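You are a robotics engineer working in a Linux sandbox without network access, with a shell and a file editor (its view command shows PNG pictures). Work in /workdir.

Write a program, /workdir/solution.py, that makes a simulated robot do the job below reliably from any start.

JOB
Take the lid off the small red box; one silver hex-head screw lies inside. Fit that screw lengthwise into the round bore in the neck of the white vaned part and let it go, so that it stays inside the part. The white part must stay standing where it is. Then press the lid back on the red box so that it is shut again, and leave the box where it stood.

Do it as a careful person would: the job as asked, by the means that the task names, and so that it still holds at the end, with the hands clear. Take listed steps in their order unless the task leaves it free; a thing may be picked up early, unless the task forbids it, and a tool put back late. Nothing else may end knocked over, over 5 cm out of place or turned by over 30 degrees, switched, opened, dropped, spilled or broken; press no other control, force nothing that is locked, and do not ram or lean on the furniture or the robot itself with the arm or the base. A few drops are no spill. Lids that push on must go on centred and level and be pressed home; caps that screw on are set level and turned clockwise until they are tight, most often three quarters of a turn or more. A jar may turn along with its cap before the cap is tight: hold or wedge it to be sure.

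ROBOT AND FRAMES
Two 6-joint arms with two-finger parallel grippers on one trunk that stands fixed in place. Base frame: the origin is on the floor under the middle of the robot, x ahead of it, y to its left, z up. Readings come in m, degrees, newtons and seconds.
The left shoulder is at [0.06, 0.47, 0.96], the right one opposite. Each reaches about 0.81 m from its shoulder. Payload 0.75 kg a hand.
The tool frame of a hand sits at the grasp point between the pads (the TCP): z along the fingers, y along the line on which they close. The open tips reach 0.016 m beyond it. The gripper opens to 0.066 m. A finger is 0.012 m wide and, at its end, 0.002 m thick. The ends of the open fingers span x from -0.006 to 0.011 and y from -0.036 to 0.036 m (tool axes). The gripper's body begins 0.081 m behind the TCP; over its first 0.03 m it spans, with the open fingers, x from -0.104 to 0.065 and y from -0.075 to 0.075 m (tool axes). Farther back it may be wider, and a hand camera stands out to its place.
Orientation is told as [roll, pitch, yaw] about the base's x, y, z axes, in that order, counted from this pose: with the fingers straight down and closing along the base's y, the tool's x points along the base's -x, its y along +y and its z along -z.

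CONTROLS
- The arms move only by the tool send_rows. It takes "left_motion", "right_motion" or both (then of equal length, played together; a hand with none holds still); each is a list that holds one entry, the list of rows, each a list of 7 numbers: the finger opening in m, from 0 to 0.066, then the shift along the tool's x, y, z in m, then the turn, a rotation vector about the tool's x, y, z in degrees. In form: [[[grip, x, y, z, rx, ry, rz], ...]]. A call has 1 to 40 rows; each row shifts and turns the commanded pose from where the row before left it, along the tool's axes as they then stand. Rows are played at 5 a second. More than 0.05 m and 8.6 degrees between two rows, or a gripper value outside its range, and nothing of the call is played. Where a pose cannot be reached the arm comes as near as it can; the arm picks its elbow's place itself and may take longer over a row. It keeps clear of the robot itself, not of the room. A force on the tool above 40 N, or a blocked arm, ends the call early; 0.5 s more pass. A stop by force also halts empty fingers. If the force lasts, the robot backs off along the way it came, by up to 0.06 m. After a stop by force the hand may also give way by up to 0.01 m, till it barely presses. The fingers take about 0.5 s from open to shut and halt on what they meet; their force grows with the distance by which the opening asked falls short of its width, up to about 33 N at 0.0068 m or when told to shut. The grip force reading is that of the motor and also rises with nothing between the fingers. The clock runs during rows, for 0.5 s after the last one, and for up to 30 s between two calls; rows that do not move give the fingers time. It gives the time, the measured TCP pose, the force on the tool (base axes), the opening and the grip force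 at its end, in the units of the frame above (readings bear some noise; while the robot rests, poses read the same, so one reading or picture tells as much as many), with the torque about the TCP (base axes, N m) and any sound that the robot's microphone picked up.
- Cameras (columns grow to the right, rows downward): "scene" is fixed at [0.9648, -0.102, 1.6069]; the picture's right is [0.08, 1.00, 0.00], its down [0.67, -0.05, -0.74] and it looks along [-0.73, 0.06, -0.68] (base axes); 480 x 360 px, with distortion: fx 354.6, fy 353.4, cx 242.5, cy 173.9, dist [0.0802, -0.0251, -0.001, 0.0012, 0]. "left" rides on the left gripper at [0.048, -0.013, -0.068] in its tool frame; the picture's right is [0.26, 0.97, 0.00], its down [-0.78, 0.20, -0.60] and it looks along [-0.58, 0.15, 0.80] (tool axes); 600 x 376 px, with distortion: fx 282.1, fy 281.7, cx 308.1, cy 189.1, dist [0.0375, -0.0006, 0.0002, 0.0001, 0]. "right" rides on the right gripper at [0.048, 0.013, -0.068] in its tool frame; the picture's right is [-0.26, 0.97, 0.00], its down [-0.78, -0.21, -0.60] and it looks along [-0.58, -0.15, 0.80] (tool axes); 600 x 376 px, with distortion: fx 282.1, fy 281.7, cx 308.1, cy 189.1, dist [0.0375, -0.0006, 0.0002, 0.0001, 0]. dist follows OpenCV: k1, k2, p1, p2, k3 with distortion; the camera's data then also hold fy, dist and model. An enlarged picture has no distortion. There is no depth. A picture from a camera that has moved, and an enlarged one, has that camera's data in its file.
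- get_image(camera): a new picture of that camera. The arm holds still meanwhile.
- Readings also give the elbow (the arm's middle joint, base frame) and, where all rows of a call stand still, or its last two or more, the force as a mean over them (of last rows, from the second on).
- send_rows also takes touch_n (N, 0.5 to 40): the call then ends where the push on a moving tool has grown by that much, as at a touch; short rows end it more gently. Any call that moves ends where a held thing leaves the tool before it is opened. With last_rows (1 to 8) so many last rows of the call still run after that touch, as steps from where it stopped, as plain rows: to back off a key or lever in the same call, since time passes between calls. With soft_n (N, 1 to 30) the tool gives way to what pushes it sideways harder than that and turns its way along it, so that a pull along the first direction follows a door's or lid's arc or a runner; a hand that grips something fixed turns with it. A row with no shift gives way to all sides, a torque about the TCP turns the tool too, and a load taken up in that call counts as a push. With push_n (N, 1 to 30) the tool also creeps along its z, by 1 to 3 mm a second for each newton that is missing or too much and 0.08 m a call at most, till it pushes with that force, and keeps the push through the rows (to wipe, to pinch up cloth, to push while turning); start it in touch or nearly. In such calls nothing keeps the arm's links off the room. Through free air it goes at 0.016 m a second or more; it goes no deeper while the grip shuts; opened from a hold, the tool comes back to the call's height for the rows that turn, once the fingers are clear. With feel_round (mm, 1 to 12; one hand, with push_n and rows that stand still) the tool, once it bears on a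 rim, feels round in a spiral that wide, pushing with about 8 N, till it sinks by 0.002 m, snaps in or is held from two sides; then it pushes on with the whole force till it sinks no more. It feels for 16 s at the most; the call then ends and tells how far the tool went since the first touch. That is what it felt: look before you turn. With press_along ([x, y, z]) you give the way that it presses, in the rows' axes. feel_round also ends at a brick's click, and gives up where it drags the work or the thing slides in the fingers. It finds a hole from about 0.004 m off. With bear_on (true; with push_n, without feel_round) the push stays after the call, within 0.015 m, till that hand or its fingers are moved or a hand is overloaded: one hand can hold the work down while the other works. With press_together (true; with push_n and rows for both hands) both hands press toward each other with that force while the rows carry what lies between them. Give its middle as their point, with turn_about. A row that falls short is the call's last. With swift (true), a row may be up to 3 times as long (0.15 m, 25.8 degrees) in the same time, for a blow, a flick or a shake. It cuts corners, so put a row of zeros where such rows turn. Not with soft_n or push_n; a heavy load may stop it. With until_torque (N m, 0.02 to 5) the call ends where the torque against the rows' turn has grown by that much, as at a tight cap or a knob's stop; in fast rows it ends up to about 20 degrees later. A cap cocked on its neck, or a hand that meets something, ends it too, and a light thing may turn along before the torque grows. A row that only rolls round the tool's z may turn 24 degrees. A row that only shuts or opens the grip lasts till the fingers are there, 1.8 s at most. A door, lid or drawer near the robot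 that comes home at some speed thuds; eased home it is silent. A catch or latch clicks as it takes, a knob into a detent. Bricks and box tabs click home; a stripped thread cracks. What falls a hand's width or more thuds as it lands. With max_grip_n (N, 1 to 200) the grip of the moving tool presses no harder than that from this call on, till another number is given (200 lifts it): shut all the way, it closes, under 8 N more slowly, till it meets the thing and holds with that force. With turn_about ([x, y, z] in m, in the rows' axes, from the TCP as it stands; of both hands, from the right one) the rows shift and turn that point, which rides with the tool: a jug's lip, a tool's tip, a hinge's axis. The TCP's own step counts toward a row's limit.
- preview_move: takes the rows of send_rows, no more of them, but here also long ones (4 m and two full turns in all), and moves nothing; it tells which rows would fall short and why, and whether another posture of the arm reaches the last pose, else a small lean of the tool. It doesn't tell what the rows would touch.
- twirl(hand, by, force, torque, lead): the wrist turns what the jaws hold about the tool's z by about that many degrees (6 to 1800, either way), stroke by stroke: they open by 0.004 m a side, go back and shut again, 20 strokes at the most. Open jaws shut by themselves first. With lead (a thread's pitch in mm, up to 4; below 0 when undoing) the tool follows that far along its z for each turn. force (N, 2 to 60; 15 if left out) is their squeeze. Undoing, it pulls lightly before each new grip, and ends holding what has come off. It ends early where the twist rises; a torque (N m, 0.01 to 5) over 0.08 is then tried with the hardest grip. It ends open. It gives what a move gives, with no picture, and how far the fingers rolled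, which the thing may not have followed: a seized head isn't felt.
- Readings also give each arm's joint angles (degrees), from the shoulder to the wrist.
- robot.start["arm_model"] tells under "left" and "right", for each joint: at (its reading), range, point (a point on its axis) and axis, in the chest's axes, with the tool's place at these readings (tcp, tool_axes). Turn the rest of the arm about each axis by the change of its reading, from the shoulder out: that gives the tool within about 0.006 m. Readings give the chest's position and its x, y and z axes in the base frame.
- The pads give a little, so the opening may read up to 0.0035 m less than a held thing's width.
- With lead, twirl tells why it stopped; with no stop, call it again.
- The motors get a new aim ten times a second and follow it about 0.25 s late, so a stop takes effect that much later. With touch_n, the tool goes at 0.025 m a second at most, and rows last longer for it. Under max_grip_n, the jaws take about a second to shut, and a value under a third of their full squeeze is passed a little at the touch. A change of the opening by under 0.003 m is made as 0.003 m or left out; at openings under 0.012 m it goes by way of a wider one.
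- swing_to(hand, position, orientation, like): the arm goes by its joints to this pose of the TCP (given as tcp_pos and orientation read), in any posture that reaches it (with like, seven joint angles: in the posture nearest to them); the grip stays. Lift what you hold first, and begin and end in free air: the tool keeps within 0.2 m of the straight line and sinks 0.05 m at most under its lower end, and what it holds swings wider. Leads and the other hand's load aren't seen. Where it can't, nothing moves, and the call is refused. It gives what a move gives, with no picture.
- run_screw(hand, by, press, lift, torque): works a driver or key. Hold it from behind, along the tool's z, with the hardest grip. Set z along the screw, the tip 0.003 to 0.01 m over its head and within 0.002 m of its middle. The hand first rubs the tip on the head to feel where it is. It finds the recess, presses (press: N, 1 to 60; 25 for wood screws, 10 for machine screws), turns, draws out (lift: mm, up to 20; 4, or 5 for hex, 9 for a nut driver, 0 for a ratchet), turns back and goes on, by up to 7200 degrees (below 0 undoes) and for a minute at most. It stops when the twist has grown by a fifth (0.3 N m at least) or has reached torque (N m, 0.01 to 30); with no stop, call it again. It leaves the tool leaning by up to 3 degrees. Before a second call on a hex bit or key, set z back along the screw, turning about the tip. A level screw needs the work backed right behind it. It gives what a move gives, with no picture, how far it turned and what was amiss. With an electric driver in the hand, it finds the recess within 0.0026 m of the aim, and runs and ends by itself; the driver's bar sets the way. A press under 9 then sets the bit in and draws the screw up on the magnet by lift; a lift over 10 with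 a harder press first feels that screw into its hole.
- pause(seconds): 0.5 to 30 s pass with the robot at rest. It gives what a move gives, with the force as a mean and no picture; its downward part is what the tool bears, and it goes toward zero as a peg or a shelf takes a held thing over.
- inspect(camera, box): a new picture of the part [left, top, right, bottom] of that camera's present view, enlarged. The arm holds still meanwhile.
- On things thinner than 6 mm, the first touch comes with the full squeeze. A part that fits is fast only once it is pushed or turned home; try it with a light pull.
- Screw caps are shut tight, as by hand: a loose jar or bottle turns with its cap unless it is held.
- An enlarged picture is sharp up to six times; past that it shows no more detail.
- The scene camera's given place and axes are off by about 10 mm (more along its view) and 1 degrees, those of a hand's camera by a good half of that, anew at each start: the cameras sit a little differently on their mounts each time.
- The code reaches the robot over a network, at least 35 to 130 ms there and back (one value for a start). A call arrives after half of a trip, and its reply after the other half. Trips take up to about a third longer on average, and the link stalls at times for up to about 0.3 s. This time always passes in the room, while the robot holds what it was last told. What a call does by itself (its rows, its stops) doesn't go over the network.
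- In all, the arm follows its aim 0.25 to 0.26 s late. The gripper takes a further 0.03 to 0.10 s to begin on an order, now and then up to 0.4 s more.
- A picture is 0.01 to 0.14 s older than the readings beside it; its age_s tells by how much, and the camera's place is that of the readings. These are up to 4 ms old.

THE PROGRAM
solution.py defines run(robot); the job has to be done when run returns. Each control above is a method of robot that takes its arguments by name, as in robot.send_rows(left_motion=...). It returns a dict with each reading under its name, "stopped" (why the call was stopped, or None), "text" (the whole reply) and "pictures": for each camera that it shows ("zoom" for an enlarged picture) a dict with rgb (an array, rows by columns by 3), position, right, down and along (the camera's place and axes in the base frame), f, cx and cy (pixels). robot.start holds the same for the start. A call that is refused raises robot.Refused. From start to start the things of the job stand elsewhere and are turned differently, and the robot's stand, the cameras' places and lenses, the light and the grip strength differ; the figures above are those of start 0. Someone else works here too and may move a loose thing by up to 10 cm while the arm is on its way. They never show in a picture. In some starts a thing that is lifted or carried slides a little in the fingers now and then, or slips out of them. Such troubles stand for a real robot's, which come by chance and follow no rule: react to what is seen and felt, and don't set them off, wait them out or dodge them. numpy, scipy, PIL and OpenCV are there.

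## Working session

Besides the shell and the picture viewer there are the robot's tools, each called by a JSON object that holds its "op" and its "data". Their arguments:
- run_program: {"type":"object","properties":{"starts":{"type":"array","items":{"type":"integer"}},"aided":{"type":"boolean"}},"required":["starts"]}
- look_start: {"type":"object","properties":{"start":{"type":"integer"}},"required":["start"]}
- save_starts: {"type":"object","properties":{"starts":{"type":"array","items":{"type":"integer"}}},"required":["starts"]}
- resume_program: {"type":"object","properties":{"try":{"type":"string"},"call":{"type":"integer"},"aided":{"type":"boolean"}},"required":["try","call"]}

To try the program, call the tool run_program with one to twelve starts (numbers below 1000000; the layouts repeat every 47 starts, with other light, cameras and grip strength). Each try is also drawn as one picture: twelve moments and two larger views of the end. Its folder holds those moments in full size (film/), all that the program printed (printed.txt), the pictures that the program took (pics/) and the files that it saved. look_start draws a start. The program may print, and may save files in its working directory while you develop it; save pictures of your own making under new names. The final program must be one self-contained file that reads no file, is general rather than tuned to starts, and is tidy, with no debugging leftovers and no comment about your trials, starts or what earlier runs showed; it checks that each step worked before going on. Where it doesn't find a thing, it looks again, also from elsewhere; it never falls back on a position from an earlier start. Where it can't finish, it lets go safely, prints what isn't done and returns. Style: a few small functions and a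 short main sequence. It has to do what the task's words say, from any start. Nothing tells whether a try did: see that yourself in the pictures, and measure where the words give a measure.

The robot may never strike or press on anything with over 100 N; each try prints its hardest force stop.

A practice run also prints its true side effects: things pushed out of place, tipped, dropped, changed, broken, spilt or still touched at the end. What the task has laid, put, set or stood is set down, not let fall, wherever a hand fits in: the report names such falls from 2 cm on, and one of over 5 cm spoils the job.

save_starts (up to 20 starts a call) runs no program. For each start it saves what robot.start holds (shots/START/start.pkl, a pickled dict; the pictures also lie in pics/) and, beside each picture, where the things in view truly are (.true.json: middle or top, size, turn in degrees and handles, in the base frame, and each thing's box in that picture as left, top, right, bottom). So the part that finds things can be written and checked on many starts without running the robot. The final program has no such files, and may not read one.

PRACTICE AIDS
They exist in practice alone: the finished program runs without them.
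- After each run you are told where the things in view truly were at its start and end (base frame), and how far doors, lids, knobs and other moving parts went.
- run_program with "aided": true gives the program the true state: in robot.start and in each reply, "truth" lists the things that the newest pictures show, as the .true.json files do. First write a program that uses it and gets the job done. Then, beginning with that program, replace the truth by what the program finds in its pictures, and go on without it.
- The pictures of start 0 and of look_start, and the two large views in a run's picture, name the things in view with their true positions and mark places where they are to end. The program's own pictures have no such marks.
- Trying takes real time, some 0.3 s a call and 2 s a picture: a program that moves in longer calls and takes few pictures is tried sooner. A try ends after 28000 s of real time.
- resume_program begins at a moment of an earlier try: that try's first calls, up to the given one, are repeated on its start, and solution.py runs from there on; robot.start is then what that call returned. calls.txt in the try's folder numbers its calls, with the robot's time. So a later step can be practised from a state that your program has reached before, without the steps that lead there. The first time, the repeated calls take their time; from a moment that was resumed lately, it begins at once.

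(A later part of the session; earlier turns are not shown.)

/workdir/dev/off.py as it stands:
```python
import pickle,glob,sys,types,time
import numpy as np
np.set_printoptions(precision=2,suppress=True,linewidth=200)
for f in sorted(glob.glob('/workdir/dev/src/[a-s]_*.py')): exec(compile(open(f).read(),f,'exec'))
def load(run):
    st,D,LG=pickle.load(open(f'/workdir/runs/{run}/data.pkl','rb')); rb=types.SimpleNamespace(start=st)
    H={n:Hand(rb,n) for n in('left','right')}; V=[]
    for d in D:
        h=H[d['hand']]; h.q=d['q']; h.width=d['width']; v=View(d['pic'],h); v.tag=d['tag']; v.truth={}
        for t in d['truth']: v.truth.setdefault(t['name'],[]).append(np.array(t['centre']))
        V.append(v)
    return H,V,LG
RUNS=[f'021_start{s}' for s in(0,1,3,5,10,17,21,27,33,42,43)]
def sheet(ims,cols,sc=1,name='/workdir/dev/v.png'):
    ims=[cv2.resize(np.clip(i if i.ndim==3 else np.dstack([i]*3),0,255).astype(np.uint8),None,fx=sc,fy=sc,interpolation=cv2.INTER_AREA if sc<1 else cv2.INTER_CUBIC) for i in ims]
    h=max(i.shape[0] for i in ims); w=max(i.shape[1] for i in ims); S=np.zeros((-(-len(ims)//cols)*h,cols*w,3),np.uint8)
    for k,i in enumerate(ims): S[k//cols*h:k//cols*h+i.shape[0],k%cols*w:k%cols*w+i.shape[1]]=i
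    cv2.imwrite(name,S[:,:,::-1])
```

```bash
cd /workdir; cat dev/src/b_see.py dev/src/c_room.py
```

```text
# ---------------------------------------------------------------- the red box and its lid

def slab(half_x, half_y, radius, heights):
    """The corners of an upright block with rounded vertical edges."""
    angles = np.linspace(0, np.pi / 2, 4)
    corner = np.c_[half_x + radius * (np.cos(angles) - 1), half_y + radius * (np.sin(angles) - 1)]
    return np.array([[sx * x, sy * y, z] for (x, y), sx, sy, z in product(corner, (1, -1), (1, -1), heights)])


OPEN_BOX = [np.vstack([slab(*BOX[:2], 0.006, (0.002, BOX[2])), slab(*BOX[:2] - 0.0012, 0.006, (0,))])]
LOOSE_LID = [slab(*LID[:2], 0.001, (0, LID[2])), slab(*HANDLE[:2], 0.002, (LID[2], HANDLE[2] - 0.0005))]
SHUT_BOX = OPEN_BOX + [part + BOX[2] * Z for part in LOOSE_LID]


def redness(view):
    """How red each pixel is once the colour cast is taken out, and the mask of the red ones."""
    rgb = cv2.GaussianBlur(view.rgb, (0, 0), 0.7)
    plain = rgb[(rgb.max(2) < 1.7 * rgb.min(2)) & (rgb[..., 1] > 25)]
    if len(plain) > 500:
        rgb = rgb / np.median(plain / plain[:, 1:2], axis=0)
    red = rgb[..., 0] - rgb[..., 1]
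    mask = (red > 0.36 * rgb[..., 0]) & (red > 14) & (rgb[..., 0] > 1.15 * rgb[..., 2])
    return red, cv2.morphologyEx(mask.astype(np.uint8), cv2.MORPH_OPEN, np.ones((3, 3), np.uint8))


def red_patches(view, hidden=()):
    """Each sizeable red patch: its convex hull, and those points of its outline that are true edges."""
    (red, mask), clear, patches = redness(view), view.clear(hidden), []
    for contour in cv2.findContours(mask * clear, cv2.RETR_EXTERNAL, cv2.CHAIN_APPROX_NONE)[0]:
        if cv2.contourArea(contour) < 400:
            continue
        hull, pixels = cv2.convexHull(contour), contour[:, 0].astype(float)
        normals = -normals_of(np.roll(pixels, -3, 0) - np.roll(pixels, 3, 0))
        probes = pixels[:, None] + normals[:, None] * np.arange(-3, 3.1, 0.25)[:, None]
        levels = sample(red, probes)
        inside = np.clip((levels - levels[:, -1:]) / (levels[:, :1] - levels[:, -1:] + 1e-6), 0, 1).mean(1)
        edge = pixels + normals * (6.25 * inside - 3.125)[:, None]
        dent = np.array([cv2.pointPolygonTest(hull, tuple(p), True) for p in pixels])
        good = (sample(clear, probes[:, -1], 0) > 0) & (dent < 0.04 * np.sqrt(cv2.contourArea(hull)))
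        if good.sum() > 30:
            patches.append((hull[:, 0], edge[good][::1 + good.sum() // 150]))
    return patches


def outline_misses(view, camera, pixels, shape):
    """Signed distances in pixels from the silhouette of a shape, seen from a camera pose in its frame."""
    misses = []
    for part in shape:
        corners = view.project(part, camera)
        hull = corners[cv2.convexHull(corners.astype(np.float32), returnPoints=False)[:, 0]]
        normals = normals_of(np.roll(hull, -1, 0) - hull)
        misses.append((pixels @ normals.T - (hull * normals).sum(1)).max(1))
    return np.min(misses, 0)


def robust_fit(misses, x, spread, scales):
    first = x
    for scale in scales:
        x = least_squares(lambda y: np.r_[misses(y), scale * np.tanh((y - first) / spread / 3) * 3], x,
                          loss="cauchy", f_scale=scale, x_scale=spread, max_nfev=20).x
    return x


def fit_red(sightings, shape, pose):
    """Fit the place of a red thing together with the joint errors of the arms that saw it.
    Gives its pose, those errors, and by how many pixels the worst of the outlines misses."""
    hands = list(dict.fromkeys(view.hand for view, _ in sightings))
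    errors = lambda x: dict(zip(hands, x[3:].reshape(-1, 6)))
    place = lambda x: standing(*x[:3], pose[2, 3])

    def misses(x):
        return [outline_misses(view, inv(place(x)) @ view.hand.fk(view.q + errors(x)[view.hand]) @ view.hand.camera,
                               pixels, shape) for view, pixels in sightings]

    x = robust_fit(lambda x: np.concatenate(misses(x)), np.r_[pose[:2, 3], yaw_of(pose), np.ravel([h.usual_error for h in hands])],
                   np.r_[0.03, 0.03, 15, [0.02] * 6 * len(hands)], (20, 5, 2, 0.7))
    return place(x), errors(x), max(np.percentile(np.abs(m), 70) for m in misses(x))


def recognise(view, shape, near=None, hidden=()):
    """The pose, joint errors and edge points of the red patch that has this shape; None if there is none."""
    corners, fits = np.vstack(shape), []
    for hull, pixels in red_patches(view, hidden):
        middle = view.onto(hull, TABLE + corners[:, 2].mean()).mean(0)
        if norm(middle - (view.pose if near is None else near)[:3, 3]) > (0.8 if near is None else 0.16):
            continue
        for yaw in (0, 60, -60):
            pose, errors, miss = fit_red([(view, pixels)], shape, standing(*middle[:2], yaw + (0 if near is None else yaw_of(near))))
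            seen = view.project(apply(pose, corners), view.hand.fk(view.q + errors[view.hand]) @ view.hand.camera)
            share = cv2.contourArea(hull) / cv2.contourArea(cv2.convexHull(seen.astype(np.float32)))
            if miss < 1.2 and 0.6 < share < 1.15 and np.abs(errors[view.hand] - view.hand.usual_error).max() < 0.12:
                fits.append((miss, pose, errors[view.hand], pixels))
                if miss < 0.5:
                    break
    return min(fits, key=lambda fit: fit[0])[1:] if fits else None


def fit_held_lid(view, expected):
    """The lid's pose in the frame of the hand that holds it."""
    patches = red_patches(view)
    if not patches:
        raise Trouble("the lid is not in the hand")
    pixels = max(patches, key=lambda patch: cv2.contourArea(patch[0]))[1]
    grasp = frame(position=HANDLE[2] / 2 * Z)
    place = lambda x: expected @ grasp @ frame(cv2.Rodrigues(x[3:])[0], x[:3]) @ inv(grasp)
    misses = lambda x: outline_misses(view, inv(place(x)) @ view.hand.camera, pixels, LOOSE_LID[:1])
    x = robust_fit(misses, np.zeros(6), np.array([0.004, 0.003, 0.004, 0.04, 0.08, 0.08]), (20, 5, 2, 0.7))
    note("held lid", x[:3] * 1e3, np.degrees(x[3:]), np.percentile(np.abs(misses(x)), [50, 70, 90]))  # dbg
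    if np.median(np.abs(misses(x))) > 1.5:
        raise Trouble("the lid is not in the hand")
    return place(x)


def find_screw(view, floor, mask):
    """The pose of the bright, screw-sized streak within a mask, lying at this height; its head is toward +y."""
    light = cv2.GaussianBlur(view.rgb.min(2), (0, 0), 0.8)
    if mask.sum() < 500:
        return None
    bright = ((light > 1.5 * np.median(light[mask]) + 12) & mask).astype(np.uint8)
    count, labels = cv2.connectedComponents(cv2.morphologyEx(bright, cv2.MORPH_CLOSE, np.ones((7, 7))))
    found = []
    for label in range(1, count):
        points = view.onto(np.argwhere(labels == label)[:, ::-1], floor + HEAD / 2)[:, :2]
        if len(points) > 60:
            axes = np.linalg.svd(points - points.mean(0), full_matrices=False)[2]
            along, across = axes @ points.T
            low, high = np.percentile(along, [0.5, 99.5])
            breadth = np.ptp(np.percentile(across, [2, 98]))
            note("   streak", round(high - low, 4), round(breadth, 4), len(points))  # dbg
            if abs(high - low - SCREW) < 0.014 and 0.004 < breadth < 0.026:
                middle = np.array([(low + high) / 2, np.median(across)]) @ axes
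                head = axes[0] * np.sign(across[along > (low + high) / 2].std() - across[along < (low + high) / 2].std())
                found.append((abs(high - low - SCREW), standing(*middle, np.degrees(np.arctan2(-head[0], head[1])), floor)))
    return min(found, key=lambda item: item[0])[1] if found else None


# ---------------------------------------------------------------- the white part and the bench

def circle(radius, z, count=36):
    angles = np.linspace(0, 2 * np.pi, count, endpoint=False)
    return np.c_[radius * np.cos(angles), radius * np.sin(angles), np.full(count, z)]


def grid(low, high, gap):
    xs, ys = np.meshgrid(np.arange(low[0], high[0], gap), np.arange(low[1], high[1], gap), indexing="ij")
    return np.dstack([xs, ys, np.zeros_like(xs)])


def spot_mouth(view, around, span, hidden):
    """The likeliest place of the white part's mouth in a view, and how well it stands out there."""
    places, clear = grid(around[:2] - span, around[:2] + span, 0.003).reshape(-1, 1, 3), view.clear(hidden)
    places = places[sample(clear, view.project(places[:, 0] + PART_TOP * Z), 0) > 0]
    if len(places) == 0:
        return around, 0
    light = np.log(cv2.GaussianBlur(view.rgb.min(2), (0, 0), 1.2) + 15)
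    light = np.where(clear, light - np.median(light[clear]), 0)
    ring = lambda image, radius, z: sample(image, view.project(places + circle(radius, z, 16)))
    rim = ring(light, (NECK + BORE) / 2, PART_TOP)
    edges = sum(np.minimum(rim - ring(light, radius, PART_TOP), 0.4).mean(1) for radius in (BORE - 0.005, NECK + 0.005))
    foot = np.median(ring(light, 0.035, TABLE + 0.075) + 1 - ring(clear, 0.035, TABLE + 0.075), 1)
    score = edges * np.maximum(np.minimum(np.median(rim, 1), foot + 0.4), 0)
    return places[score.argmax(), 0] + PART_TOP * Z, score.max()


def find_mouth(view, around, span, hidden=()):
    """The middle of the bore's mouth, from the two edges of its bright rim; None if it does not show."""
    def contour(x):
        pixels = [view.project(x + circle(radius, 0, 60)) for radius in (BORE, NECK)]
        normals = [side * normals_of(np.roll(p, -1, 0) - np.roll(p, 1, 0)) for p, side in zip(pixels, (-1, 1))]
        return np.vstack(pixels), np.vstack(normals)

    mouth, score = spot_mouth(view, around, span, hidden)
    if score < 0.15:
        span < 0.2 and note("   no mouth", round(score, 2))  # dbg
        return None
    mouth, share = fit_edges(view.grey, view.clear(hidden), contour, mouth, np.array([0.02, 0.02, 0.008]))
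    note("   mouth", mouth * 1e3, round(score, 2), round(share, 2))  # dbg
    return mouth if share > 0.45 and abs(mouth[2] - PART_TOP) < 0.025 else None


CELL = 0.005
BENCH = grid((0.1, -0.6), (0.8, 0.65), CELL) + TABLE * Z


def bare_bench(view, seeds, box):
    """Which cells of BENCH a view shows as the smooth surface that runs round the seed points, or as the box."""
    soft = cv2.GaussianBlur(np.log(view.grey + 20), (0, 0), 1.2)
    smooth = (np.hypot(*np.gradient(soft)) < 0.012) & view.clear()
    labels = cv2.connectedComponents(cv2.erode(smooth.astype(np.uint8), np.ones((3, 3))))[1]
    votes = np.bincount(sample(labels, view.project(seeds), 0).astype(int))
    bench = np.isin(labels, [label for label in np.flatnonzero(votes >= 6) if label]) | view.covered(box) & view.clear()
    return sample(cv2.dilate(bench.astype(np.uint8), np.ones((7, 7))), view.project(BENCH), 0) > 0


def map_bench(views, box, mouth):
    """Two maps of distances: to whatever is not bare bench, and to the large unknown things that stand on it."""
    seeds = np.vstack([box[:3, 3] + circle(0.08, 0), [p for p in circle(0.07, TABLE) + mouth * [1, 1, 0] if p[0] > mouth[0]]])
    bare = np.any([bare_bench(view, seeds, apply(box, np.vstack(SHUT_BOX))) for view in views], 0)
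    wider_than = lambda mask, size: cv2.morphologyEx(mask.astype(np.uint8), cv2.MORPH_OPEN, cv2.getStructuringElement(
        cv2.MORPH_ELLIPSE, (int(size / CELL),) * 2)) > 0
    taken = wider_than(~bare, 0.016)
    tall = wider_than(taken & (np.cumsum(bare, 0) > 4) & (norm(BENCH[..., :2] - mouth[:2], axis=2) > 0.08), 0.056)
    return [CELL * distance_transform_edt(~mask) for mask in (taken, tall)]


def lookup(distances, points):
    return map_coordinates(distances, ((points[:, :2] - BENCH[0, 0, :2]) / CELL).T, order=0, mode="nearest")


# ---------------------------------------------------------------- calibration

FINGER_EDGES = np.array([[[17.5, 22.35, -30], [7.98, 2.14, 17.19]], [[7.98, -0.07, 17.19], [-1.85, -0.07, 17.19]],
                         [[-1.85, -0.07, 17.19], [-22.52, 5.62, -40]]]) / 1000


def calibrate_camera(hand, views):
    """Find how the camera really sits on the hand, from the silhouette of the open fingers."""
    view, grey = views[0], np.max([v.grey for v in views], 0)
    points, ahead = [], []
    for side, ((a, b), count) in product((1, -1), zip(FINGER_EDGES + Y * OPEN / 2, (20, 6, 20))):
        line = np.linspace(a, b, count + 2)[1:-1] * [1, side, 1]
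        points += list(line)
        ahead += list(line - side * 0.01 * (b - a) * [1, side, 1])
    camera = lambda x: shifted(hand.mount, x[:3]) @ frame(cv2.Rodrigues(x[3:])[0])

    def contour(x):
        pixels = view.project(points, camera(x))
        return pixels, normals_of(view.project(ahead, camera(x)) - pixels)

    grid = np.array(list(product(np.arange(-0.018, 0.0181, 0.0015), repeat=3)))
    pixels, normals = view.project(points - grid[:, None], hand.mount), contour(np.zeros(6))[1]
    soft = cv2.GaussianBlur(np.log(grey + 10), (0, 0), 1.5)
    rise = np.clip(sample(soft, pixels + 2 * normals) - sample(soft, pixels - 2 * normals), -0.1, 0.4)
    x, share = fit_edges(grey, view.valid, contour, np.r_[grid[rise.mean(1).argmax()], 0, 0, 0], np.repeat([0.005, 0.006], 3))
    if share < 0.4:
        raise Trouble(f"the {hand.name} camera does not show its fingers")
    hand.camera = camera(x)

# ---------------------------------------------------------------- keeping clear

def shell(low, high, gap=0.012):
    """Points over the faces of a block."""
    axes = [np.linspace(a, b, int((b - a) / gap) + 2) for a, b in zip(low, high)]
    points = np.array(list(product(*axes)))
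    return points[(np.isclose(points, low) | np.isclose(points, high)).any(1)]


def finger_points(width, sides=(1, -1)):
    z, knots = np.arange(0.016, -0.076, -0.005), [-0.075, -0.047, -0.03, -0.01, 0.016]
    xs = [np.interp(z, knots, v) for v in ([-0.02, -0.03, -0.021, -0.012, -0.003], [0.02, 0.03, 0.021, 0.014, 0.008])]
    ys = [np.interp(z, knots, v) + width / 2 for v in ([0.007, 0.006, 0.004, 0.002, 0], [0.027, 0.027, 0.022, 0.013, 0.002])]
    return np.vstack([np.c_[x, side * y, z] for x, y, side in product(xs, ys, sides)])


GRIPPER = np.vstack([shell([-0.02, -0.075, -0.098], [0.02, 0.075, -0.075]),
                     shell([-0.105, -0.025, -0.137], [-0.058, 0.025, -0.093]),
                     shell([0.042, -0.03, -0.092], [0.065, 0.03, -0.062]),
                     shell([-0.038, -0.033, -0.23], [0.033, 0.033, -0.09], 0.018)])


OVERHEAD = ([0.51, 0.12, 1.17], [0.57, 0.02, 1.05])    # the scanner and its leads fill the room beyond these corners
SLABS = {"box": np.array([LID[0], LID[1], BOX[2] + HANDLE[2]]), "lid": np.array([LID[0], LID[1], HANDLE[2]])}
LID_POINTS = shell(LID * [-1, -1, 0], LID, 0.02)
SCREW_POINTS = shell([-HEAD / 2, -SCREW / 2, 0.002], [HEAD / 2, SCREW / 2, HEAD], 0.02)
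FOREARM = np.array([[radius * c, radius * s, along] for radius, (c, s, _), along in product([0.04], circle(1, 0, 8), np.arange(0, 0.25, 0.03))])


def body(hand, q, width=None):
    """Points over an arm from the forearm to the fingertips."""
    points, axes = hand.pivots(q)
    across = np.cross(axes[2], axes[3])
    forearm = frame(np.c_[axes[2], across, axes[3] * np.sign(axes[3] @ (points[2] - points[4]))], points[4])
    tool = np.vstack([finger_points(hand.grip if width is None else width), GRIPPER])
    return np.vstack([apply(hand.fk(q), tool), apply(forearm, FOREARM)])


def outside(excess):
    """Signed distance from a solid, given how far each point lies beyond each of its faces."""
    return norm(np.maximum(excess, 0), axis=1) + np.minimum(excess.max(1), 0)


def from_block(points, pose, size):
    p = apply(inv(pose), points)
    return outside(np.c_[np.abs(p[:, :2]) - size[:2], p[:, 2] - size[2], -p[:, 2]]).min()


def from_part(points, mouth):
    """Clearance from the white part: a wide foot and a narrow neck."""
    return min(outside(np.c_[norm(points[:, :2] - mouth[:2], axis=1) - radius, points[:, 2] - mouth[2] + below]).min()
               for radius, below in ((0.05, 0.09), (NECK + 0.003, 0)))


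class Cell:
    """The two hands, and what is known of the things on the bench."""

    def __init__(self, robot):
        self.hands = [Hand(robot, "left"), Hand(robot, "right")]
        self.box = self.lid = self.mouth = self.home = self.free = self.tall = None
        self.shut = True

    def other(self, hand):
        return self.hands[hand is self.hands[0]]

    def beside(self, hand, q=None):
        """A function that gives the clearance of points from the other arm, as it stands or at a posture."""
        other = self.other(hand)
        tree = cKDTree(body(other, other.angles if q is None else q))
        return lambda points: tree.query(points, distance_upper_bound=0.06)[0].min() - 0.008

    def gap(self, points):
        """Clearance from the bench, the things that stand on it (but for the red ones) and what hangs over it."""
        above = points[:, 2] - PART_TOP
        gaps = [(points[:, 2] - TABLE).min() + 0.008] + [np.max(corner - points, axis=1).min() for corner in OVERHEAD]
        if self.tall is None:
            return min(*gaps, above.min())
        return min(*gaps, np.maximum(lookup(self.tall, points), above).min(), from_part(points, self.mouth))

    def red_gap(self, points):
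        poses = {"box": self.box, "lid": self.lid}
        return min([from_block(points, pose, SLABS[name]) for name, pose in poses.items() if pose is not None], default=1)

    def room_for(self, pose, margin):
        """Whether the bench is bare under a box or lid at this pose."""
        points = apply(pose, LID_POINTS)
        return lookup(self.free, points).min() > margin and from_part(points, self.mouth) > 0.02

    def posture(self, hand, pose, width, margin=0.015, tips=True, beside=None):
        """Joint angles for a pose, if it is in reach with a bent wrist and clear of things; else None."""
        q = hand.posture(pose)
        if q is None or abs(q[4]) < 0.25:
            return None
        points = body(hand, q, width)
        points = points if tips else points[norm(points - pose[:3, 3], axis=1) > 0.045]
        return q if min(self.gap(points), (beside or self.beside(hand))(points)) > margin else None


def home(hand):
    return frame(DOWN, (0.27, 0.36 * hand.side, 1.12))


def retreats(hand, q):
    """A posture, and the same with the hand raised and drawn in, more and more."""
    pose = hand.fk(q)
    inward = turn(Z, hand.azimuth(pose[:3, 3])) @ -X
    poses = [shifted(pose, up * Z + back * inward) for up, back in sorted(product((0, 0.06, 0.13, 0.2), (0, 0.08, 0.16)), key=sum)[1:]]
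    return [q] + [p for p in map(hand.posture, poses) if p is not None and np.abs(p - q).max() < 1.5]


def travel(cell, hand, goal):
    """Swing to a posture, by way of other postures where things are in the way."""
    if goal is None:
        raise Trouble(f"the {hand.name} hand does not reach")
    beside = cell.beside(hand)

    def gap(q):
        points = np.vstack([body(hand, q), apply(hand.fk(q), hand.load)])
        return min(cell.gap(points), cell.red_gap(points), beside(points))

    need = min(0.028, gap(hand.angles), max(gap(goal), 0.008)) - 0.004
    clear = lambda a, b: all(gap(q) > need for q in np.linspace(a, b, int(np.abs(b - a).sum() / 0.07) + 2))
    if clear(hand.angles, goal):
        return hand.swing(goal)
    starts, ends = ([q for q in retreats(hand, end) if clear(q, end)] for end in (hand.angles, goal))
    for detour in ([], [hand.posture(home(hand))]):
        for i, j in sorted(product(range(len(starts)), range(len(ends))), key=sum):
            way = [starts[i], *detour, ends[j]]
            if all(map(clear, way, way[1:])):
                return hand.swing(*way[i == 0:], *[goal][:j])
    raise Trouble(f"the {hand.name} hand has no clear way")


def park(cell, hand):
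    hand.error = hand.usual_error
    if distance(hand.pose, home(hand)) > 0.04:
        travel(cell, hand, hand.posture(home(hand)))
    hand.jaws(hand.grip if len(hand.load) else OPEN)


def view_pose(hand, rotation, target, length, laden=False):
    """The pose from which the camera sees a target at this distance: between the open fingers, or past a load."""
    ray = turn(X, 15 * hand.side) @ turn(Y, -14) @ Z if laden else turn(Y, -21) @ Z
    return frame(rotation, target - rotation @ (hand.camera[:3, 3] * [1, laden, 1] + length * ray))


def outlooks(cell, hand, target, lengths, height=TABLE):
    """Clear postures that keep the hand above a height and show a target, each with the camera's place."""
    found = []
    for azimuth, lean, roll in product((-30, 0, 30), (0, 20, 40, 55), (-50, 0, 50, -130, 130)):
        for length in lengths:
            pose = view_pose(hand, pointing(hand.azimuth(target) + azimuth, lean, roll), target, length, len(hand.load) > 0)
            if hand.reaches(pose) and apply(pose, np.vstack([TIP, GRIPPER]))[:, 2].min() > height + 0.03:
                q = cell.posture(hand, pose, hand.grip, 0.03)
                if q is not None and cell.red_gap(body(hand, q)) > 0.03:
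                    found.append((q, (pose @ hand.camera)[:3, 3]))
                    break
    return found
```

```bash
cd /workdir; cat dev/src/d_plan.py dev/src/e_look.py; cat dev/mk1.sh; cat dev/rs.py; cat dev/x1.py 2>/dev/null | head -80
```

```text
# ---------------------------------------------------------------- choosing poses

def first(items):
    return next((item for item in items if item is not None), None)


def lid_on(box):
    return shifted(box, BOX[2] * Z)


def handle_grips(cell, hand, lid):
    """Ways to pinch the handle by its ends, as tool poses in the lid's frame, the most upright first."""
    for lean, roll in product((0, 12, -12, 24, -24, 34, -34), (0, 180)):
        rotation = pointing(0, lean, roll)
        grip = tip_at(rotation, 0.0135 * Z + 0.008 * rotation[:, 2])
        if handle_posture(cell, hand, lid, grip) is not None:
            yield grip


def handle_posture(cell, hand, lid, grip):
    """The posture for a grip on the handle, if the lid can also be looked at from just behind it."""
    pose = lid @ grip
    if cell.posture(hand, view_pose(hand, pose[:3, :3], lid[:3, 3] + 0.01 * Z * np.sign(TABLE + 0.02 - lid[2, 3]), 0.17), OPEN) is None:
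        return None
    return cell.posture(hand, pose, OPEN, tips=False)


def wall_push(cell, hand, box, beside):
    """A pose in the box's frame that sets the shut fingers against an end wall, and that wall's inward normal."""
    for skew, end, lean, roll in product((0, 15, -15, 28, -28, 40, -40), (1, -1), (62, 54), (35, -35, 0, 60, -60)):
        inward = -end * Y
        push = tip_at(pointing(-90 * end + skew, lean, roll), -inward * (BOX[1] + 0.002) + 0.031 * Z)
        poses = [box @ shifted(push, -0.012 * inward), view_pose(hand, (box @ push)[:3, :3], apply(box, 0.035 * Z), 0.22), box @ push]
        if all(map(hand.reaches, poses)) and all(cell.posture(hand, pose, width, 0.014, beside=beside) is not None
                                                 for pose, width in zip(poses, (0, OPEN, 0))):
            return push, inward
    return None


def wall_gap(points):
    """How far points in the box's frame keep inside its walls."""
    low = points[points[:, 2] < BOX[2] + 0.002]
    return (BOX[:2] - WALL - np.abs(low[:, :2])).min()


def screw_grips(screw, box=None):
    """Ways to pinch a lying screw across its shank, as tool poses in its frame, with the opening for each."""
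    ways = []
    for end, lean, roll, along in product((1, -1), (0, 12, 24, 32), (0, 180), (-0.018, -0.009, 0, 0.009, 0.016)):
        side = 0 if box is None else np.degrees(np.arctan(apply(inv(screw) @ box, along * Y)[0] / 0.05))
        rotation = turn(Y, side) @ pointing(90 * end, lean, roll)
        grip = tip_at(rotation, along * Y + (0.0085 + 0.002 * abs(side) / 20) * Z + 0.006 * rotation[:, 2])
        gap = 1 if box is None else wall_gap(apply(inv(box) @ screw @ grip, finger_points(0.022)))
        if gap > -0.002:
            ways.append((min(gap, 0.002) - 0.05 * abs(along + 0.012 * end) - 0.00002 * abs(lean - 20), grip))
    return [grip for _, grip in sorted(ways, key=lambda way: -way[0])]


def insertion(cell, hand, grip):
    """A tool pose, counted from the mouth, that holds a screw so gripped upright with its lower end in the bore."""
    at = lambda pose: shifted(pose, cell.mouth)
    for depth, skew, end in product((0.024, 0.014), (20, -20, 40, -40, 0, 60, -60, 80, -80), (1, -1)):
        upright = frame(turn(X, 90 * end), (SCREW / 2 - depth) * Z) @ shifted(grip, -HEAD / 2 * Z)
        heading = np.degrees(np.arctan2(upright[1, 2], upright[0, 2]))
        pose = frame(turn(Z, hand.azimuth(cell.mouth) + skew - heading)) @ upright
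        poses = [at(shifted(pose, (depth + 0.015) * Z)), mouth_view(hand, pose, cell.mouth)]
        if (pose[2, 2] < 0.01 and all(map(hand.reaches, poses)) and cell.posture(hand, at(pose), 0.03, 0.005) is not None
                and all(cell.posture(hand, p, 0.01) is not None for p in poses)):
            return pose, depth
    return None


def mouth_view(hand, pose, mouth):
    """The pose, turned like the given one or tipped down from it, from which the mouth is looked at."""
    lean = np.degrees(np.arccos(-pose[2, 2]))
    across = np.cross(Z, pose[:3, 2])
    rotation = turn(across / norm(across), max(lean - (68 if pose[2, 0] > 0 else 35), 0)) @ pose[:3, :3]
    return view_pose(hand, rotation, mouth, 0.18, True)


def screw_plan(cell, hand, screw, box=None):
    """A grip with which this hand can both take the screw and put it into the bore."""
    for grip in screw_grips(screw, box):
        pose = screw @ grip
        poses = [shifted(pose, -0.06 * pose[:3, 2]), view_pose(hand, pose[:3, :3], (screw if box is None else box)[:3, 3] + 0.035 * Z, 0.17)]
        if (all(map(hand.reaches, poses)) and cell.posture(hand, pose, 0.022, 0.012, tips=False) is not None
                and all(cell.posture(hand, p, OPEN) is not None for p in poses) and insertion(cell, hand, grip)):
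            return grip
    return None


def opening_plan(cell):
    """Which hand takes the handle and how, where it sets the box, and how the other hand holds the box there."""
    box, shifts = cell.box, np.arange(-0.18, 0.181, 0.03)
    grips = {hand: list(handle_grips(cell, hand, lid_on(box))) for hand in cell.hands}
    for dx, dy, yaw in sorted(product(shifts[2:8], shifts, (0, 20, -20, 40, -40, 60, -60)),
                              key=lambda s: np.hypot(s[0], s[1]) + abs(s[2]) / 600):
        stand = standing(box[0, 3] + dx, box[1, 3] + dy, yaw_of(box) + yaw)
        if not all(cell.room_for(pose, 0.004) for pose in steps(box, stand, 0.03, 30)[::-1]) and distance(box, stand) + abs(yaw) > 0.001:
            continue
        for lifter, holder in permutations(cell.hands):
            for grip in grips[lifter][:3]:
                q = handle_posture(cell, lifter, lid_on(stand), grip)
                push = q is not None and wall_push(cell, holder, stand, cell.beside(holder, q))
                if push and any(screw_plan(cell, hand, shifted(stand, FLOOR * Z), stand) is not None for hand in cell.hands):
                    return lifter, grip, stand, push
    raise Trouble("the two hands cannot both reach the box")


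def lid_spot(cell, hand, grip):
    """A bare place near the box on which this hand can lay the lid."""
    shifts = np.arange(-0.24, 0.241, 0.02)
    for dx, dy, yaw in sorted(product(shifts, shifts, (0, 30, -30, 60, -60, 90, -90)), key=lambda s: np.hypot(s[0], s[1]) + abs(s[2]) / 1000):
        spot = standing(cell.box[0, 3] + dx, cell.box[1, 3] + dy, yaw_of(hand.pose @ inv(grip)) + yaw)
        if (cell.room_for(spot, 0.008) and from_block(apply(spot, LID_POINTS), cell.box, SLABS["box"]) > 0.022
                and from_block(apply(spot @ grip, finger_points(OPEN)), cell.box, SLABS["box"]) > 0.015
                and handle_posture(cell, hand, spot, grip) is not None):
            return spot
    raise Trouble("there is no bare place for the lid")

# ---------------------------------------------------------------- looking for things

SWEEPS = ((0, 0.06), (0, 0.0), (15, 0.03))    # lean of the hand, and where a row of views begins


def sweep(cell, hand, lean, start):
    """Views of the bench from a row of places above it."""
    views = []
    for y in start + 0.13 * np.arange(3):
        travel(cell, hand, hand.posture(frame(pointing(0, lean), (0.28, y * hand.side, 1.09))))
        views.append(hand.look())
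    park(cell, hand)
    return views


def spread_out(choices, count):
    """So many of the outlooks, as unlike each other as can be."""
    chosen = sorted(choices, key=lambda choice: norm(choice[0][[3, 5]]))[:1]
    while chosen and len(chosen) < min(count, len(choices)):
        chosen.append(max(choices, key=lambda c: min(norm((c[0] - d[0]) * [2, 2, 2, 1, 1, 0.5]) for d in chosen)))
    return [posture for posture, _ in chosen]


def calibrate_arms(cell, box):
    """Find the errors of the joint readings from views of the box; gives the box's pose and the views."""
    sightings = []
    for hand in cell.hands:
        for posture in spread_out(outlooks(cell, hand, apply(box, 0.03 * Z), (0.22, 0.26, 0.3, 0.35, 0.4), PART_TOP), 5):
            travel(cell, hand, posture)
            view = hand.look()
            found = recognise(view, SHUT_BOX, box)
            sightings += [(view, found[2])] if found else []
        park(cell, hand)
    if min(sum(view.hand is hand for view, _ in sightings) for hand in cell.hands) < 2:
        raise Trouble("a hand does not get a good sight of the box")
    box, errors, miss = fit_red(sightings, SHUT_BOX, box)
    note("calibrated", len(sightings), round(miss, 2), *[np.degrees(e) for e in errors.values()])  # dbg
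    if miss > 5:
        raise Trouble("the views of the box disagree")
    for hand in cell.hands:
        hand.error = hand.usual_error = errors[hand]
    return box, [view for view, _ in sightings]


def survey(cell):
    """Find the box and the white part, calibrate cameras and arms, and map the bench."""
    views, box = [], None
    for row in SWEEPS:
        for hand in cell.hands:
            views += sweep(cell, hand, *row)
            calibrate_camera(hand, [view for view in views if view.hand is hand])
        if box is None:
            seen = max(filter(None, (recognise(view, SHUT_BOX) for view in views)), key=lambda found: len(found[2]), default=None)
            box, more = calibrate_arms(cell, seen[0]) if seen else (None, [])
        mouth = None if box is None else first(find_mouth(view, box[:3, 3], 0.45) for view in views[::-1])
        if mouth is not None:
            cell.box, cell.mouth = box, np.r_[mouth[:2], PART_TOP]
            cell.free, cell.tall = map_bench(views + more, box, mouth)
            return
    raise Trouble("the red box and the white part were not both found")


def search(cell, hand, target, spot, height=PART_TOP, cost=None):
    """What spot() finds in a view: first from outlooks on the target, then from all over the bench."""
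    choices, hand.error = outlooks(cell, hand, target, (0.2, 0.25, 0.3, 0.36), height), hand.usual_error
    for posture in [min(choices, key=cost)[0]] * bool(cost and choices) + spread_out(choices, 2):
        travel(cell, hand, posture)
        found = spot(hand.look())
        if found is not None:
            return found
    park(cell, hand)
    lookers = [h for h in cell.hands if h.pose[2, 3] > PART_TOP]
    return first(spot(view) for row in SWEEPS for looker in lookers for view in sweep(cell, looker, *row))


def in_the_way(cell, hand, name=None):
    """The bodies that may hide a thing from this hand's camera."""
    other, red = cell.other(hand), {"box": (cell.box, OPEN_BOX), "lid": (cell.lid, LOOSE_LID)}
    bodies = [apply(other.pose, points) for points in (finger_points(other.width, [1]), finger_points(other.width, [-1]), GRIPPER)]
    bodies += [apply(pose, np.vstack(shape)) for key, (pose, shape) in red.items() if name not in (None, key) and pose is not None]
    return bodies + [apply(hand.pose, hand.load)]


def check_part(cell, hand, near, within=0.12):
    """Before a hand takes up a posture near the white part, see that the part still stands where it did."""
    if near is None or from_part(body(hand, near), cell.mouth) > within:
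        return
    mouth = search(cell, hand, cell.mouth, lambda view: find_mouth(view, cell.mouth, 0.14, in_the_way(cell, view.hand)),
                   cost=lambda choice: norm((choice[0] - near) * [2, 2, 2, 1, 1, 0.5]) + 3 * norm((choice[1] - cell.mouth)[:2]))
    if mouth is None:
        raise Trouble("the white part is not to be seen")
    if norm((mouth - cell.mouth)[:2]) > 0.022:
        cell.mouth = np.r_[mouth[:2], PART_TOP]
        raise Trouble("the white part has been moved")


def locate(cell, hand, name, rotation, length):
    """Go close to the box or the lid, turned as the hand will work, and see just where it is from there."""
    known, shape = getattr(cell, name), LOOSE_LID if name == "lid" else SHUT_BOX if cell.shut else OPEN_BOX
    target, hand.error = apply(known, 0.01 * Z if name == "lid" else 0.035 * Z), hand.usual_error
    spot = lambda view: recognise(view, shape, known, in_the_way(cell, view.hand, name))
    travel(cell, hand, hand.posture(view_pose(hand, rotation, target, length)))
    close = spot(hand.look())
    found = close or search(cell, hand, target, spot)
    if found is None:
        raise Trouble(f"the {name} is not to be seen")
    twist = (yaw_of(inv(known) @ found[0]) + 90) % 180 - 90
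    setattr(cell, name, standing(*found[0][:2, 3], yaw_of(known) + twist))
    note("  located", name, hand.name, (found[0] - known)[:2, 3] * 1e3, round(twist, 1), np.degrees(found[1] - hand.usual_error), off_truth(name, found[0]))  # dbg
    if not close or distance(found[0], known) > 0.035 or abs(twist) > 20:
        raise Trouble(f"the {name} is not where it was")
    hand.error = found[1]
mk () { cat dev/x1.py > solution.py; printf 'def run(robot):\n    x=X(robot)\n%s\n' "$1" >> solution.py; }
# build a resume experiment: python3 dev/rs.py START body.py
import sys,pickle,glob,numpy as np
s=pickle.load(open('/workdir/shots/%s/start.pkl'%sys.argv[1],'rb'))
def lit(o):
    if isinstance(o,dict): return {k:lit(v) for k,v in o.items() if k not in('rgb','text','truth')}
    if isinstance(o,np.ndarray): return o.tolist()
    if isinstance(o,(list,tuple)): return [lit(v) for v in o]
    if isinstance(o,np.generic): return o.item()
    return o
src=''.join(open(f).read() for f in sorted(glob.glob('/workdir/dev/src/[a-s]_*.py')))+open('/workdir/dev/debug.py').read()
src+='\nS0=%r\n'%lit(s)+'''
def resumed(robot, grips=(0,0), settle=True):
    now=dict(robot.start); w=watch(robot); w.start=S0; cell=Cell(w); w.start=now
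    for h,g in zip(cell.hands,grips):
        h.read(now); h.grip=g; h.aim=h.fk(h.q)
        if settle: h.settle(h.q)
    return cell
'''+open(sys.argv[2]).read()
open('/workdir/solution.py','w').write(src)
import numpy as np
from scipy.spatial.transform import Rotation as Rot
np.set_printoptions(precision=1, suppress=True, linewidth=220)
class X:
    def __init__(s, robot):
        s.robot=robot; S=s.S=dict(robot.start)
        s.A='left' if S['left_width']>0.03 else 'right'; s.B='left' if s.A=='right' else 'right'
        s.sg=np.sign(S[s.B+'_tcp_pos'][1]-S[s.A+'_tcp_pos'][1])   # from A toward B
        s.g={'left':0.0,'right':0.0}; s.p0={h:np.array(S[h+'_tcp_pos']) for h in s.g}; s.popped=False; s.k=0
    def R(s,h): return Rot.from_euler('xyz',s.S[h+'_orientation'],degrees=True).as_matrix()@np.diag([-1,1,-1.])
    def go(s,a=(0,0,0),b=(0,0,0),ar=(0,0,0),br=(0,0,0),n=1,pad=0,show=True,only=None,**k):
        "a,b: (x, toward the other, up) in mm"
        m={}
        for h,d,w,sg in ((s.A,a,ar,s.sg),(s.B,b,br,-s.sg)):
            R=s.R(h); d=np.array(d)*[1,sg,1]; m[h+'_motion']=[[[s.g[h],*(R.T@d/1e3/n).tolist(),*(R.T@np.array(w)/n).tolist()]]*n+[[s.g[h]]+[0.]*6]*pad]
        if only: m={only+'_motion':m[only+'_motion']}
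        S=s.S=s.robot.send_rows(**m,**k); s.k+=1
        T=' '.join('%s(%d %d %d y%d t%d)'%(t['name'][-3],*np.round(np.array(t['centre'])*1e3),t['yaw'],t['tilt']) for t in S.get('truth',[]) if 'parts box' in t['name'])
        H=' '.join(l for l in S['text'].splitlines() if 'heard' in l); s.popped|='pop' in H
        if show or H: print(s.k,a,b,'A',(S[s.A+'_tcp_pos']-s.p0[s.A])*1e3*[1,s.sg,1],'B',(S[s.B+'_tcp_pos']-s.p0[s.B])*1e3*[1,-s.sg,1],'f',np.round(S[s.A+'_contact_force']),np.round(S[s.B+'_contact_force']),T,H,S['stopped'] or '')
        return s.popped or S['stopped']
```

```bash
cd /workdir; for r in 078 083 084 085 086; do echo == $r; cat runs/${r}_*/printed.txt | cut -c1-220 | head -24; done; cat solution.py | tail -12
```

```text
== 078
1 (0, 2, 10) (0, 0, 6) A [-1.4 -1.5  4.1] B [-2.7  1.6  3.3] f [-12.  16.  -7.] [ 12.   6. -11.] b(433 113 807 y-90 t1) l(433 113 840 y-90 t1)  
2 (0, 0, 0) (0, 0, -4) A [ 3.4 -6.4  5.6] B [3.9 7.1 9.6] f [-6. 16. -3.] [-13. -26.   1.] b(438 119 802 y-90 t0) l(438 118 841 y-90 t1) heard: pop 
time_s: 203.8
left_tcp_pos: [0.4427, 0.1183, 0.8524]
left_orientation: [5.7, -1.5, -4.7]
left_contact_force: [-6.2, 16.5, -2.8]
left_mean force: [-6.61, 16.71, -2.76]
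left_wrist_torque: [-0.32, -0.25, -0.14]
left_width: 0.0488
left_grip_force: 26.0
left_joint angles: [44.6, 41.5, 0.0, 66.7, -5.5, 74
== 083
1 (0, 0, 24) (0, 0, 28) A [-4.8 -2.   7.5] B [-7.8  3.1  3.4] f [ 0.  3. -9.] [ 11.   8. -10.] b(430 121 811 y-90 t2) l(430 121 844 y-90 t2)  
2 (0, 0, 0) (0, 0, 3) A [  3.4 -10.3  12.9] B [ 5.5 12.8 22.2] f [ 2.  8. -4.] [-16. -27.   4.] b(434 130 802 y-88 t0) l(438 129 849 y-89 t2) heard: pop 
== 084
1 (0, 0, 0) (0, 0, 0.5) A [0.2 0.1 0.4] B [ 0.1 -0.1  0.2] f [ 1.  2. -9.] [ 9.  6. -9.] b(430 121 812 y-90 t2) l(431 121 845 y-90 t2)  
2 (0, 0, 0) (0, 0, 0.5) A [0.5 0.3 1. ] B [-0.1 -0.3  0.2] f [ 1.  1. -9.] [ 6.  2. -9.] b(430 121 812 y-90 t2) l(431 120 845 y-90 t2)  
3 (0, 0, 0) (0, 0, 0.5) A [0.8 0.2 1.4] B [0.2 0.  1. ] f [ 1.  1. -9.] [-2. -7. -6.] b(431 121 813 y-90 t2) l(431 121 846 y-90 t2)  
4 (0, 0, 0) (0, 0, 0.5) A [ 2.  -1.2  1.7] B [2.6 1.3 4. ] f [ 2.  1. -8.] [ -4. -10.  -5.] b(432 123 813 y-90 t2) l(432 122 846 y-90 t2)  
5 (0, 0, 0) (0, 0, 0.5) A [ 2.9 -2.2  2.1] B [3.9 2.2 6.2] f [ 3.  2. -8.] [ -6. -12.  -3.] b(433 124 813 y-90 t2) l(433 123 846 y-90 t2)  
6 (0, 0, 0) (0, 0, 0.5) A [ 4.1 -3.7  2.6] B [6.1 3.6 9. ] f [ 4.  2. -7.] [ -6. -14.  -3.] b(434 125 814 y-90 t2) l(434 124 847 y-90 t2)  
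7 (0, 0, 0) (0, 0, 0.5) A [ 5.9 -5.8  2.7] B [ 9.3  5.7 13.7] f [ 5.  3. -7.] [ -8. -18.   1.] b(436 128 814 y-89 t2) l(436 127 847 y-89 t2)  
8 (0, 0, 0) (0, 0, 0.5) A [ 6.8 -7.2  3.1] B [11.6  6.9 16.1] f [ 6.  3. -6.] [-10. -20.   2.] b(437 129 814 y-89 t2) l(437 128 847 y-89 t2)  
9 (0, 0, 0) (0, 0, 0.5) A [ 7.2 -7.7  3.4] B [12.1  7.4 17.2] f [ 6.  4. -6.] [-10. -20.   2.] b(437 130 815 y-89 t2) l(438 128 847 y-89 t2)  
10 (0, 0, 0) (0, 0, 0.5) A [ 7.4 -7.6  3.8] B [12.   8.1 17.4] f [ 5.  4. -6.] [-11. -22.   2.] b(437 130 812 y-89 t1) l(438 129 848 y-89 t2) heard: pop 
== 085
1 (0, 0, 6) (0, 0, 8) A [-1.5 -1.8  0.4] B [-3.   1.8  3. ] f [-5. -7. -2.] [  7.  -5. -10.] b(430 -233 803 y-89 t1) l(430 -232 836 y-89 t1)  
2 (0, 0, 0) (0, 0, 3) A [ 0.7 -5.2  1.4] B [-2.6  4.4 12. ] f [-4. -3. -1.] [ 1. -1.  0.] b(432 -237 804 y-89 t1) l(432 -236 837 y-89 t1)  stopped in row 3 (left hand): the force on the tool passed its limit at 40 N (the
== 086
1 (0, 0, 6) (0, 0, 8) A [-1.4 -1.1  0.9] B [-3.4  1.2 -1.7] f [-4. -6. -5.] [-3.  7. -2.] b(381 -114 803 y-90 t1) l(381 -114 836 y-90 t1)  
2 (0, 0, 0) (0, 0, 3) A [-0.2 -3.   1.3] B [-0.8  3.7  0.4] f [ 0. -5. -3.] [-6. 16.  0.] b(382 -116 804 y-90 t1) l(382 -116 837 y-90 t1)  
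3 (0, 0, 0) (0, 0, 3) A [ 2.3 -5.7  1.6] B [3.  7.1 4.6] f [-0. -7. -1.] [-8. 22.  1.] b(385 -120 803 y-89 t0) l(385 -119 837 y-90 t1) heard: pop 
        T=' '.join('%s(%d %d %d y%d t%d)'%(t['name'][-3],*np.round(np.array(t['centre'])*1e3),t['yaw'],t['tilt']) for t in S.get('truth',[]) if 'parts box' in t['name'])
        H=' '.join(l for l in S['text'].splitlines() if 'heard' in l); s.popped|='pop' in H
        if show or H: print(s.k,a,b,'A',(S[s.A+'_tcp_pos']-s.p0[s.A])*1e3*[1,s.sg,1],'B',(S[s.B+'_tcp_pos']-s.p0[s.B])*1e3*[1,-s.sg,1],'f',np.round(S[s.A+'_contact_force']),np.round(S[s.B+'_contact_force']),T,H,S['stopped'] or '')
        return s.popped or S['stopped']
def run(robot):
    x=X(robot)
    along=lambda: (x.R(x.B).T@[0,-x.sg,0]).tolist()
    if x.go(a=(0,0,6),b=(0,0,8),n=2,pad=1): return
    for N in (4,6,8,8,8,8):
        if x.go(b=(0,0,3),n=3,pad=0,only=x.B,push_n=N,press_along=along()): return
    for i in range(8):
        if x.go(a=(0,1,3),b=(0,0,-2),n=2,pad=0): return
```

```bash
cd /workdir; cat dev/p2.py; cat dev/pall.sh; ls dev; ls runs | tail -30 | tr '\n' ' '
```

```text
def note(*a): pass
exec(open('/workdir/dev/off.py').read())
sys.path.insert(0,'/workdir/dev'); from lay import things
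def fake(s):
    st=pickle.load(open(f'/workdir/shots/{s}/start.pkl','rb')); c=Cell(types.SimpleNamespace(start=st))
    th=things(s)+(things(s+47) if s+47<60 else []); g=lambda n:sorted({tuple(t['centre'][:2]) for t in th if t['name']==n})
    b=g('parts box')[0]; w=g('calibration master')[0]; cs=[x for x in g('swirler casting') if x[0]<.72]
    nom=min((.38,.43,.48),key=lambda x:abs(x-b[0])) if not cs else round(cs[0][0]-.18,2)
    if not cs: cs=[(nom+.18,-.135),(nom+.19,.005)]
    c.box=standing(*b); c.mouth=np.r_[w,PART_TOP]; P=BENCH[...,:2]
    tall=np.any([norm(P-x,axis=2)<.055 for x in cs],0)|(P[...,0]>nom+.28)
    right=min(max(cs[0][1]-.215,-.43),b[1]-.1)
    taken=tall|(P[...,0]<nom-.16)|(P[...,1]<right)|(norm(P-w,axis=2)<.06)
    c.free,c.tall=[CELL*distance_transform_edt(~m) for m in(taken,tall)]
    return c
if __name__=='__main__':
  for s in map(int,sys.argv[1:]):
    c=fake(s); t=time.time()
    try:
        A,grip,stand,(push,inw)=opening_plan(c); box=c.box; c.box=stand
        ang=lambda p:(round(np.degrees(np.arctan2(p[1,2],p[0,2]))),round(np.degrees(np.arccos(-p[2,2]))))
        A.q=A.posture(lid_on(stand)@grip); spot=lid_spot(c,A,grip); B=c.other(A)
        print(s,box[:2,3],c.mouth[:2],A.name,'lean',ang(grip)[1],'stand',(stand-box)[:2,3],round(yaw_of(stand)),'push',ang(push),np.degrees(B.posture(stand@push)).round(),'spot',(spot-stand)[:2,3],round(yaw_of(spot)),end=' ')
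        for h in c.hands:
            g=screw_plan(c,h,shifted(stand,FLOOR*Z),stand)
            if g is not None: p,d=insertion(c,h,g); print(h.name[0],ang(g),round(g[1,3],3),'ins',ang(p),'up' if p[2,0]>0 else 'down',d,end=' ')
        print(round(time.time()-t,1))
    except Trouble as e: print(s,c.box[:2,3],c.mouth[:2],e,round(time.time()-t,1))
export OMP_NUM_THREADS=1 OPENBLAS_NUM_THREADS=1; cd /workdir; (timeout 500 python3 dev/p2.py 3 7 25 33 42 45 22 43 19 12 34 13 35 39 26 1 36 11 44 8 46 9 20 > /tmp/p1.txt 2>&1 &  timeout 500 python3 dev/p2.py 30 15 17 32 37 40 4 16 21 23 27 29 6 14 24 10 31 28 41 18 0 38 2 5 > /tmp/p2.txt 2>&1; wait); cat /tmp/p1.txt /tmp/p2.txt | sed 's/  */ /g; s/0\././g; s/\. / /g'
V.pkl
a1.py
a2.py
a3.py
a4.py
a5.py
a6.py
b1.py
b2.py
b3.py
b4.py
b5.py
b6.py
b7.py
build.sh
c1.py
cal_021_start0.pkl
cal_021_start1.pkl
cal_021_start10.pkl
cal_021_start17.pkl
cal_021_start21.pkl
cal_021_start27.pkl
cal_021_start3.pkl
cal_021_start33.pkl
cal_021_start42.pkl
cal_021_start43.pkl
cal_021_start5.pkl
d1.py
d2.py
debug.py
e1.py
e10.py
e11.py
e12.py
e13.py
e14.py
e15.py
e2.py
e3.py
e4.py
e5.py
e6.py
e7.py
e8.py
e9.py
ed.py
geo.py
hands.png
kin.py
lay.py
lib0.py
lib1.py
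lk.py
mk.sh
mk1.sh
mont.py
off.py
p1.py
p2.py
pall.sh
rs.py
scenes0.png
scenes1.png
scenes2.png
src
t.py
t_collect.py
tipfit.py
v.png
vis.py
x0.py
x1.py
062_start1 063_start1 064_start1 065_start1 066_start1 067_start0 067_start2 067_start3 067_start4 067_start5 067_start6 068_start2 069_start5 070_start3 071_start2 072_start5 073_start3 074_start5 075_start3 076_start5 077_start1 078_start2 079_start1 080_start5 081_start1 082_start1 083_start5 084_start5 085_start3 086_start1 
```

```bash
cd /workdir; grep -rhoE "heard:[^|]{0,60}" runs/*/printed.txt | sed 's/  */ /g' | cut -c1-30 | sort | uniq -c | sort -rn | head -20; grep -rh "TEXT" runs/*/printed.txt | sed -E 's/TEXT [0-9]+//; s/[0-9.]+/N/g' | cut -c1-250 | sort | uniq -c | sort -rn | head -30; cat runs/067_start4/printed.txt | cut -c1-330 | head -30;  cat runs/067_start0/printed.txt | cut -c1-250 | head -40
```

```text
     15 heard: pop'] 
      7 heard: pop
      5 heard: pop 
      1 heard: snap']
      1 heard: pop']
      1 heard: pop [0.3 2.1 3. ] [ 4.5
      1 heard: pop [ 0.9 -0.2 0.7] [ 4
      1 heard: pop [ 0.6 -1.3 1.7] [ 0
     27     left joints allow a turn about the tool's z of: [N, -N]
     24     taken
     24     right joints allow a turn about the tool's z of: [N, -N]
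      5     right hand out of reach, approached as far as the arm can: row N (row N: joint N at its end (N is at the shoulder); short by N m and N degrees)
      3     heard: pop
      2     the left forearm leant on something, up to N N
      2     stopped in row N (right hand): the held thing left the tool; the commanded pose is now the measured one
      1     the right forearm leant on something, up to N N
      1     stops so far: N, the hardest at N N
      1     stops so far: N
      1     stopped in row N (right hand): the force on the tool passed its limit at N N (the readings are from after the stop); the commanded pose is now the measured one
      1     stopped in row N (right hand): the arm was blocked (forearm on something outside); the commanded pose is now the measured one
      1     stopped in row N (left hand): the held thing left the tool; the commanded pose is now the measured one
      1     right hand out of reach, approached as far as the arm can: row N (row N: the arm would meet the other arm; short by N m and N degrees)
      1     left hand out of reach, approached as far as the arm can: row N (row N: the arm would meet the robot's body; short by N m and N degrees)
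      1     hardest press of base, trunk or arm so far: N N
   TEXT 39 the right forearm leant on something, up to 42 N
   TEXT 39 hardest press of base, trunk or arm so far: 36 N
   TEXT 39 stops so far: 1
   TEXT 39 stopped in row 33 (right hand): the arm was blocked (forearm on something outside); the commanded pose is now the measured one
Traceback (most recent call last):
  File "solution.py", line 1254, in run
    survey(cell)
    ~~~~~~^^^^^^
  File "solution.py", line 912, in survey
    box, more = calibrate_arms(cell, seen[0]) if seen else (None, [])
                ~~~~~~~~~~~~~~^^^^^^^^^^^^^^^
  File "solution.py", line 887, in calibrate_arms
    travel(cell, hand, posture)
    ~~~~~~^^^^^^^^^^^^^^^^^^^^^
  File "solution.py", line 703, in travel
    return hand.swing(goal)
           ~~~~~~~~~~^^^^^^
  File "solution.py", line 228, in swing
    self.play(path[1:])
    ~~~~~~~~~^^^^^^^^^^
  File "solution.py", line 203, in play
    return play({self: path}, **options)
  File "solution.py", line 261, in play
    raise Trouble(reply["stopped"])
<run_path>.Trouble: stopped in row 33 (right hand): the arm was blocked (forearm on something outside); the commanded pose is now the measured one
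 47 calibrated 9 1.19 [ 0.9 -0.7  0.1 -1.8  0.3  2.4] [-2.  -0.5  0.1  3.2  3.6  0.3]
 47    mouth [363.8 327.3 941.5] 0.35 0.82
 47 plan left [0. 0.] 0 [ 38.6  46.5  87.5 -86.  -43.5  89.3]
 49   located box left [-22.8  -1.6] 1.1 [-0.2 -0.1  0.1  3.8  2.9  0. ] ('off', array([-21.9,  -2.5]))
 54   at handle [ 1.3 -0.8  3.4]
 56   gripped 0.0488 B(430.0 69.0 803.0 y-90 t0) L(430.0 69.0 836.0 y-90 t0) W(367.0 327.0 860.0 y79 t0)
 63   located box right [17.4 -1.6] -2.3 [-0.2  0.4  0.5  0.3 -0.3  0.9] ('off', array([-4.7,  0.5]))
 68 contact B(458.0 76.0 807.0 y-91 t1) L(457.0 76.0 840.0 y-91 t1) W(367.0 327.0 860.0 y79 t0)
   TEXT 69 heard: pop
 69 3 0 heard: pop [0.3 2.1 3. ] [ 4.5 -1.6  9.3] 48.8 B(457.0 80.0 802.0 y-91 t0) L(458.0 69.0 845.0 y-92 t2) W(367.0 327.0 86
```

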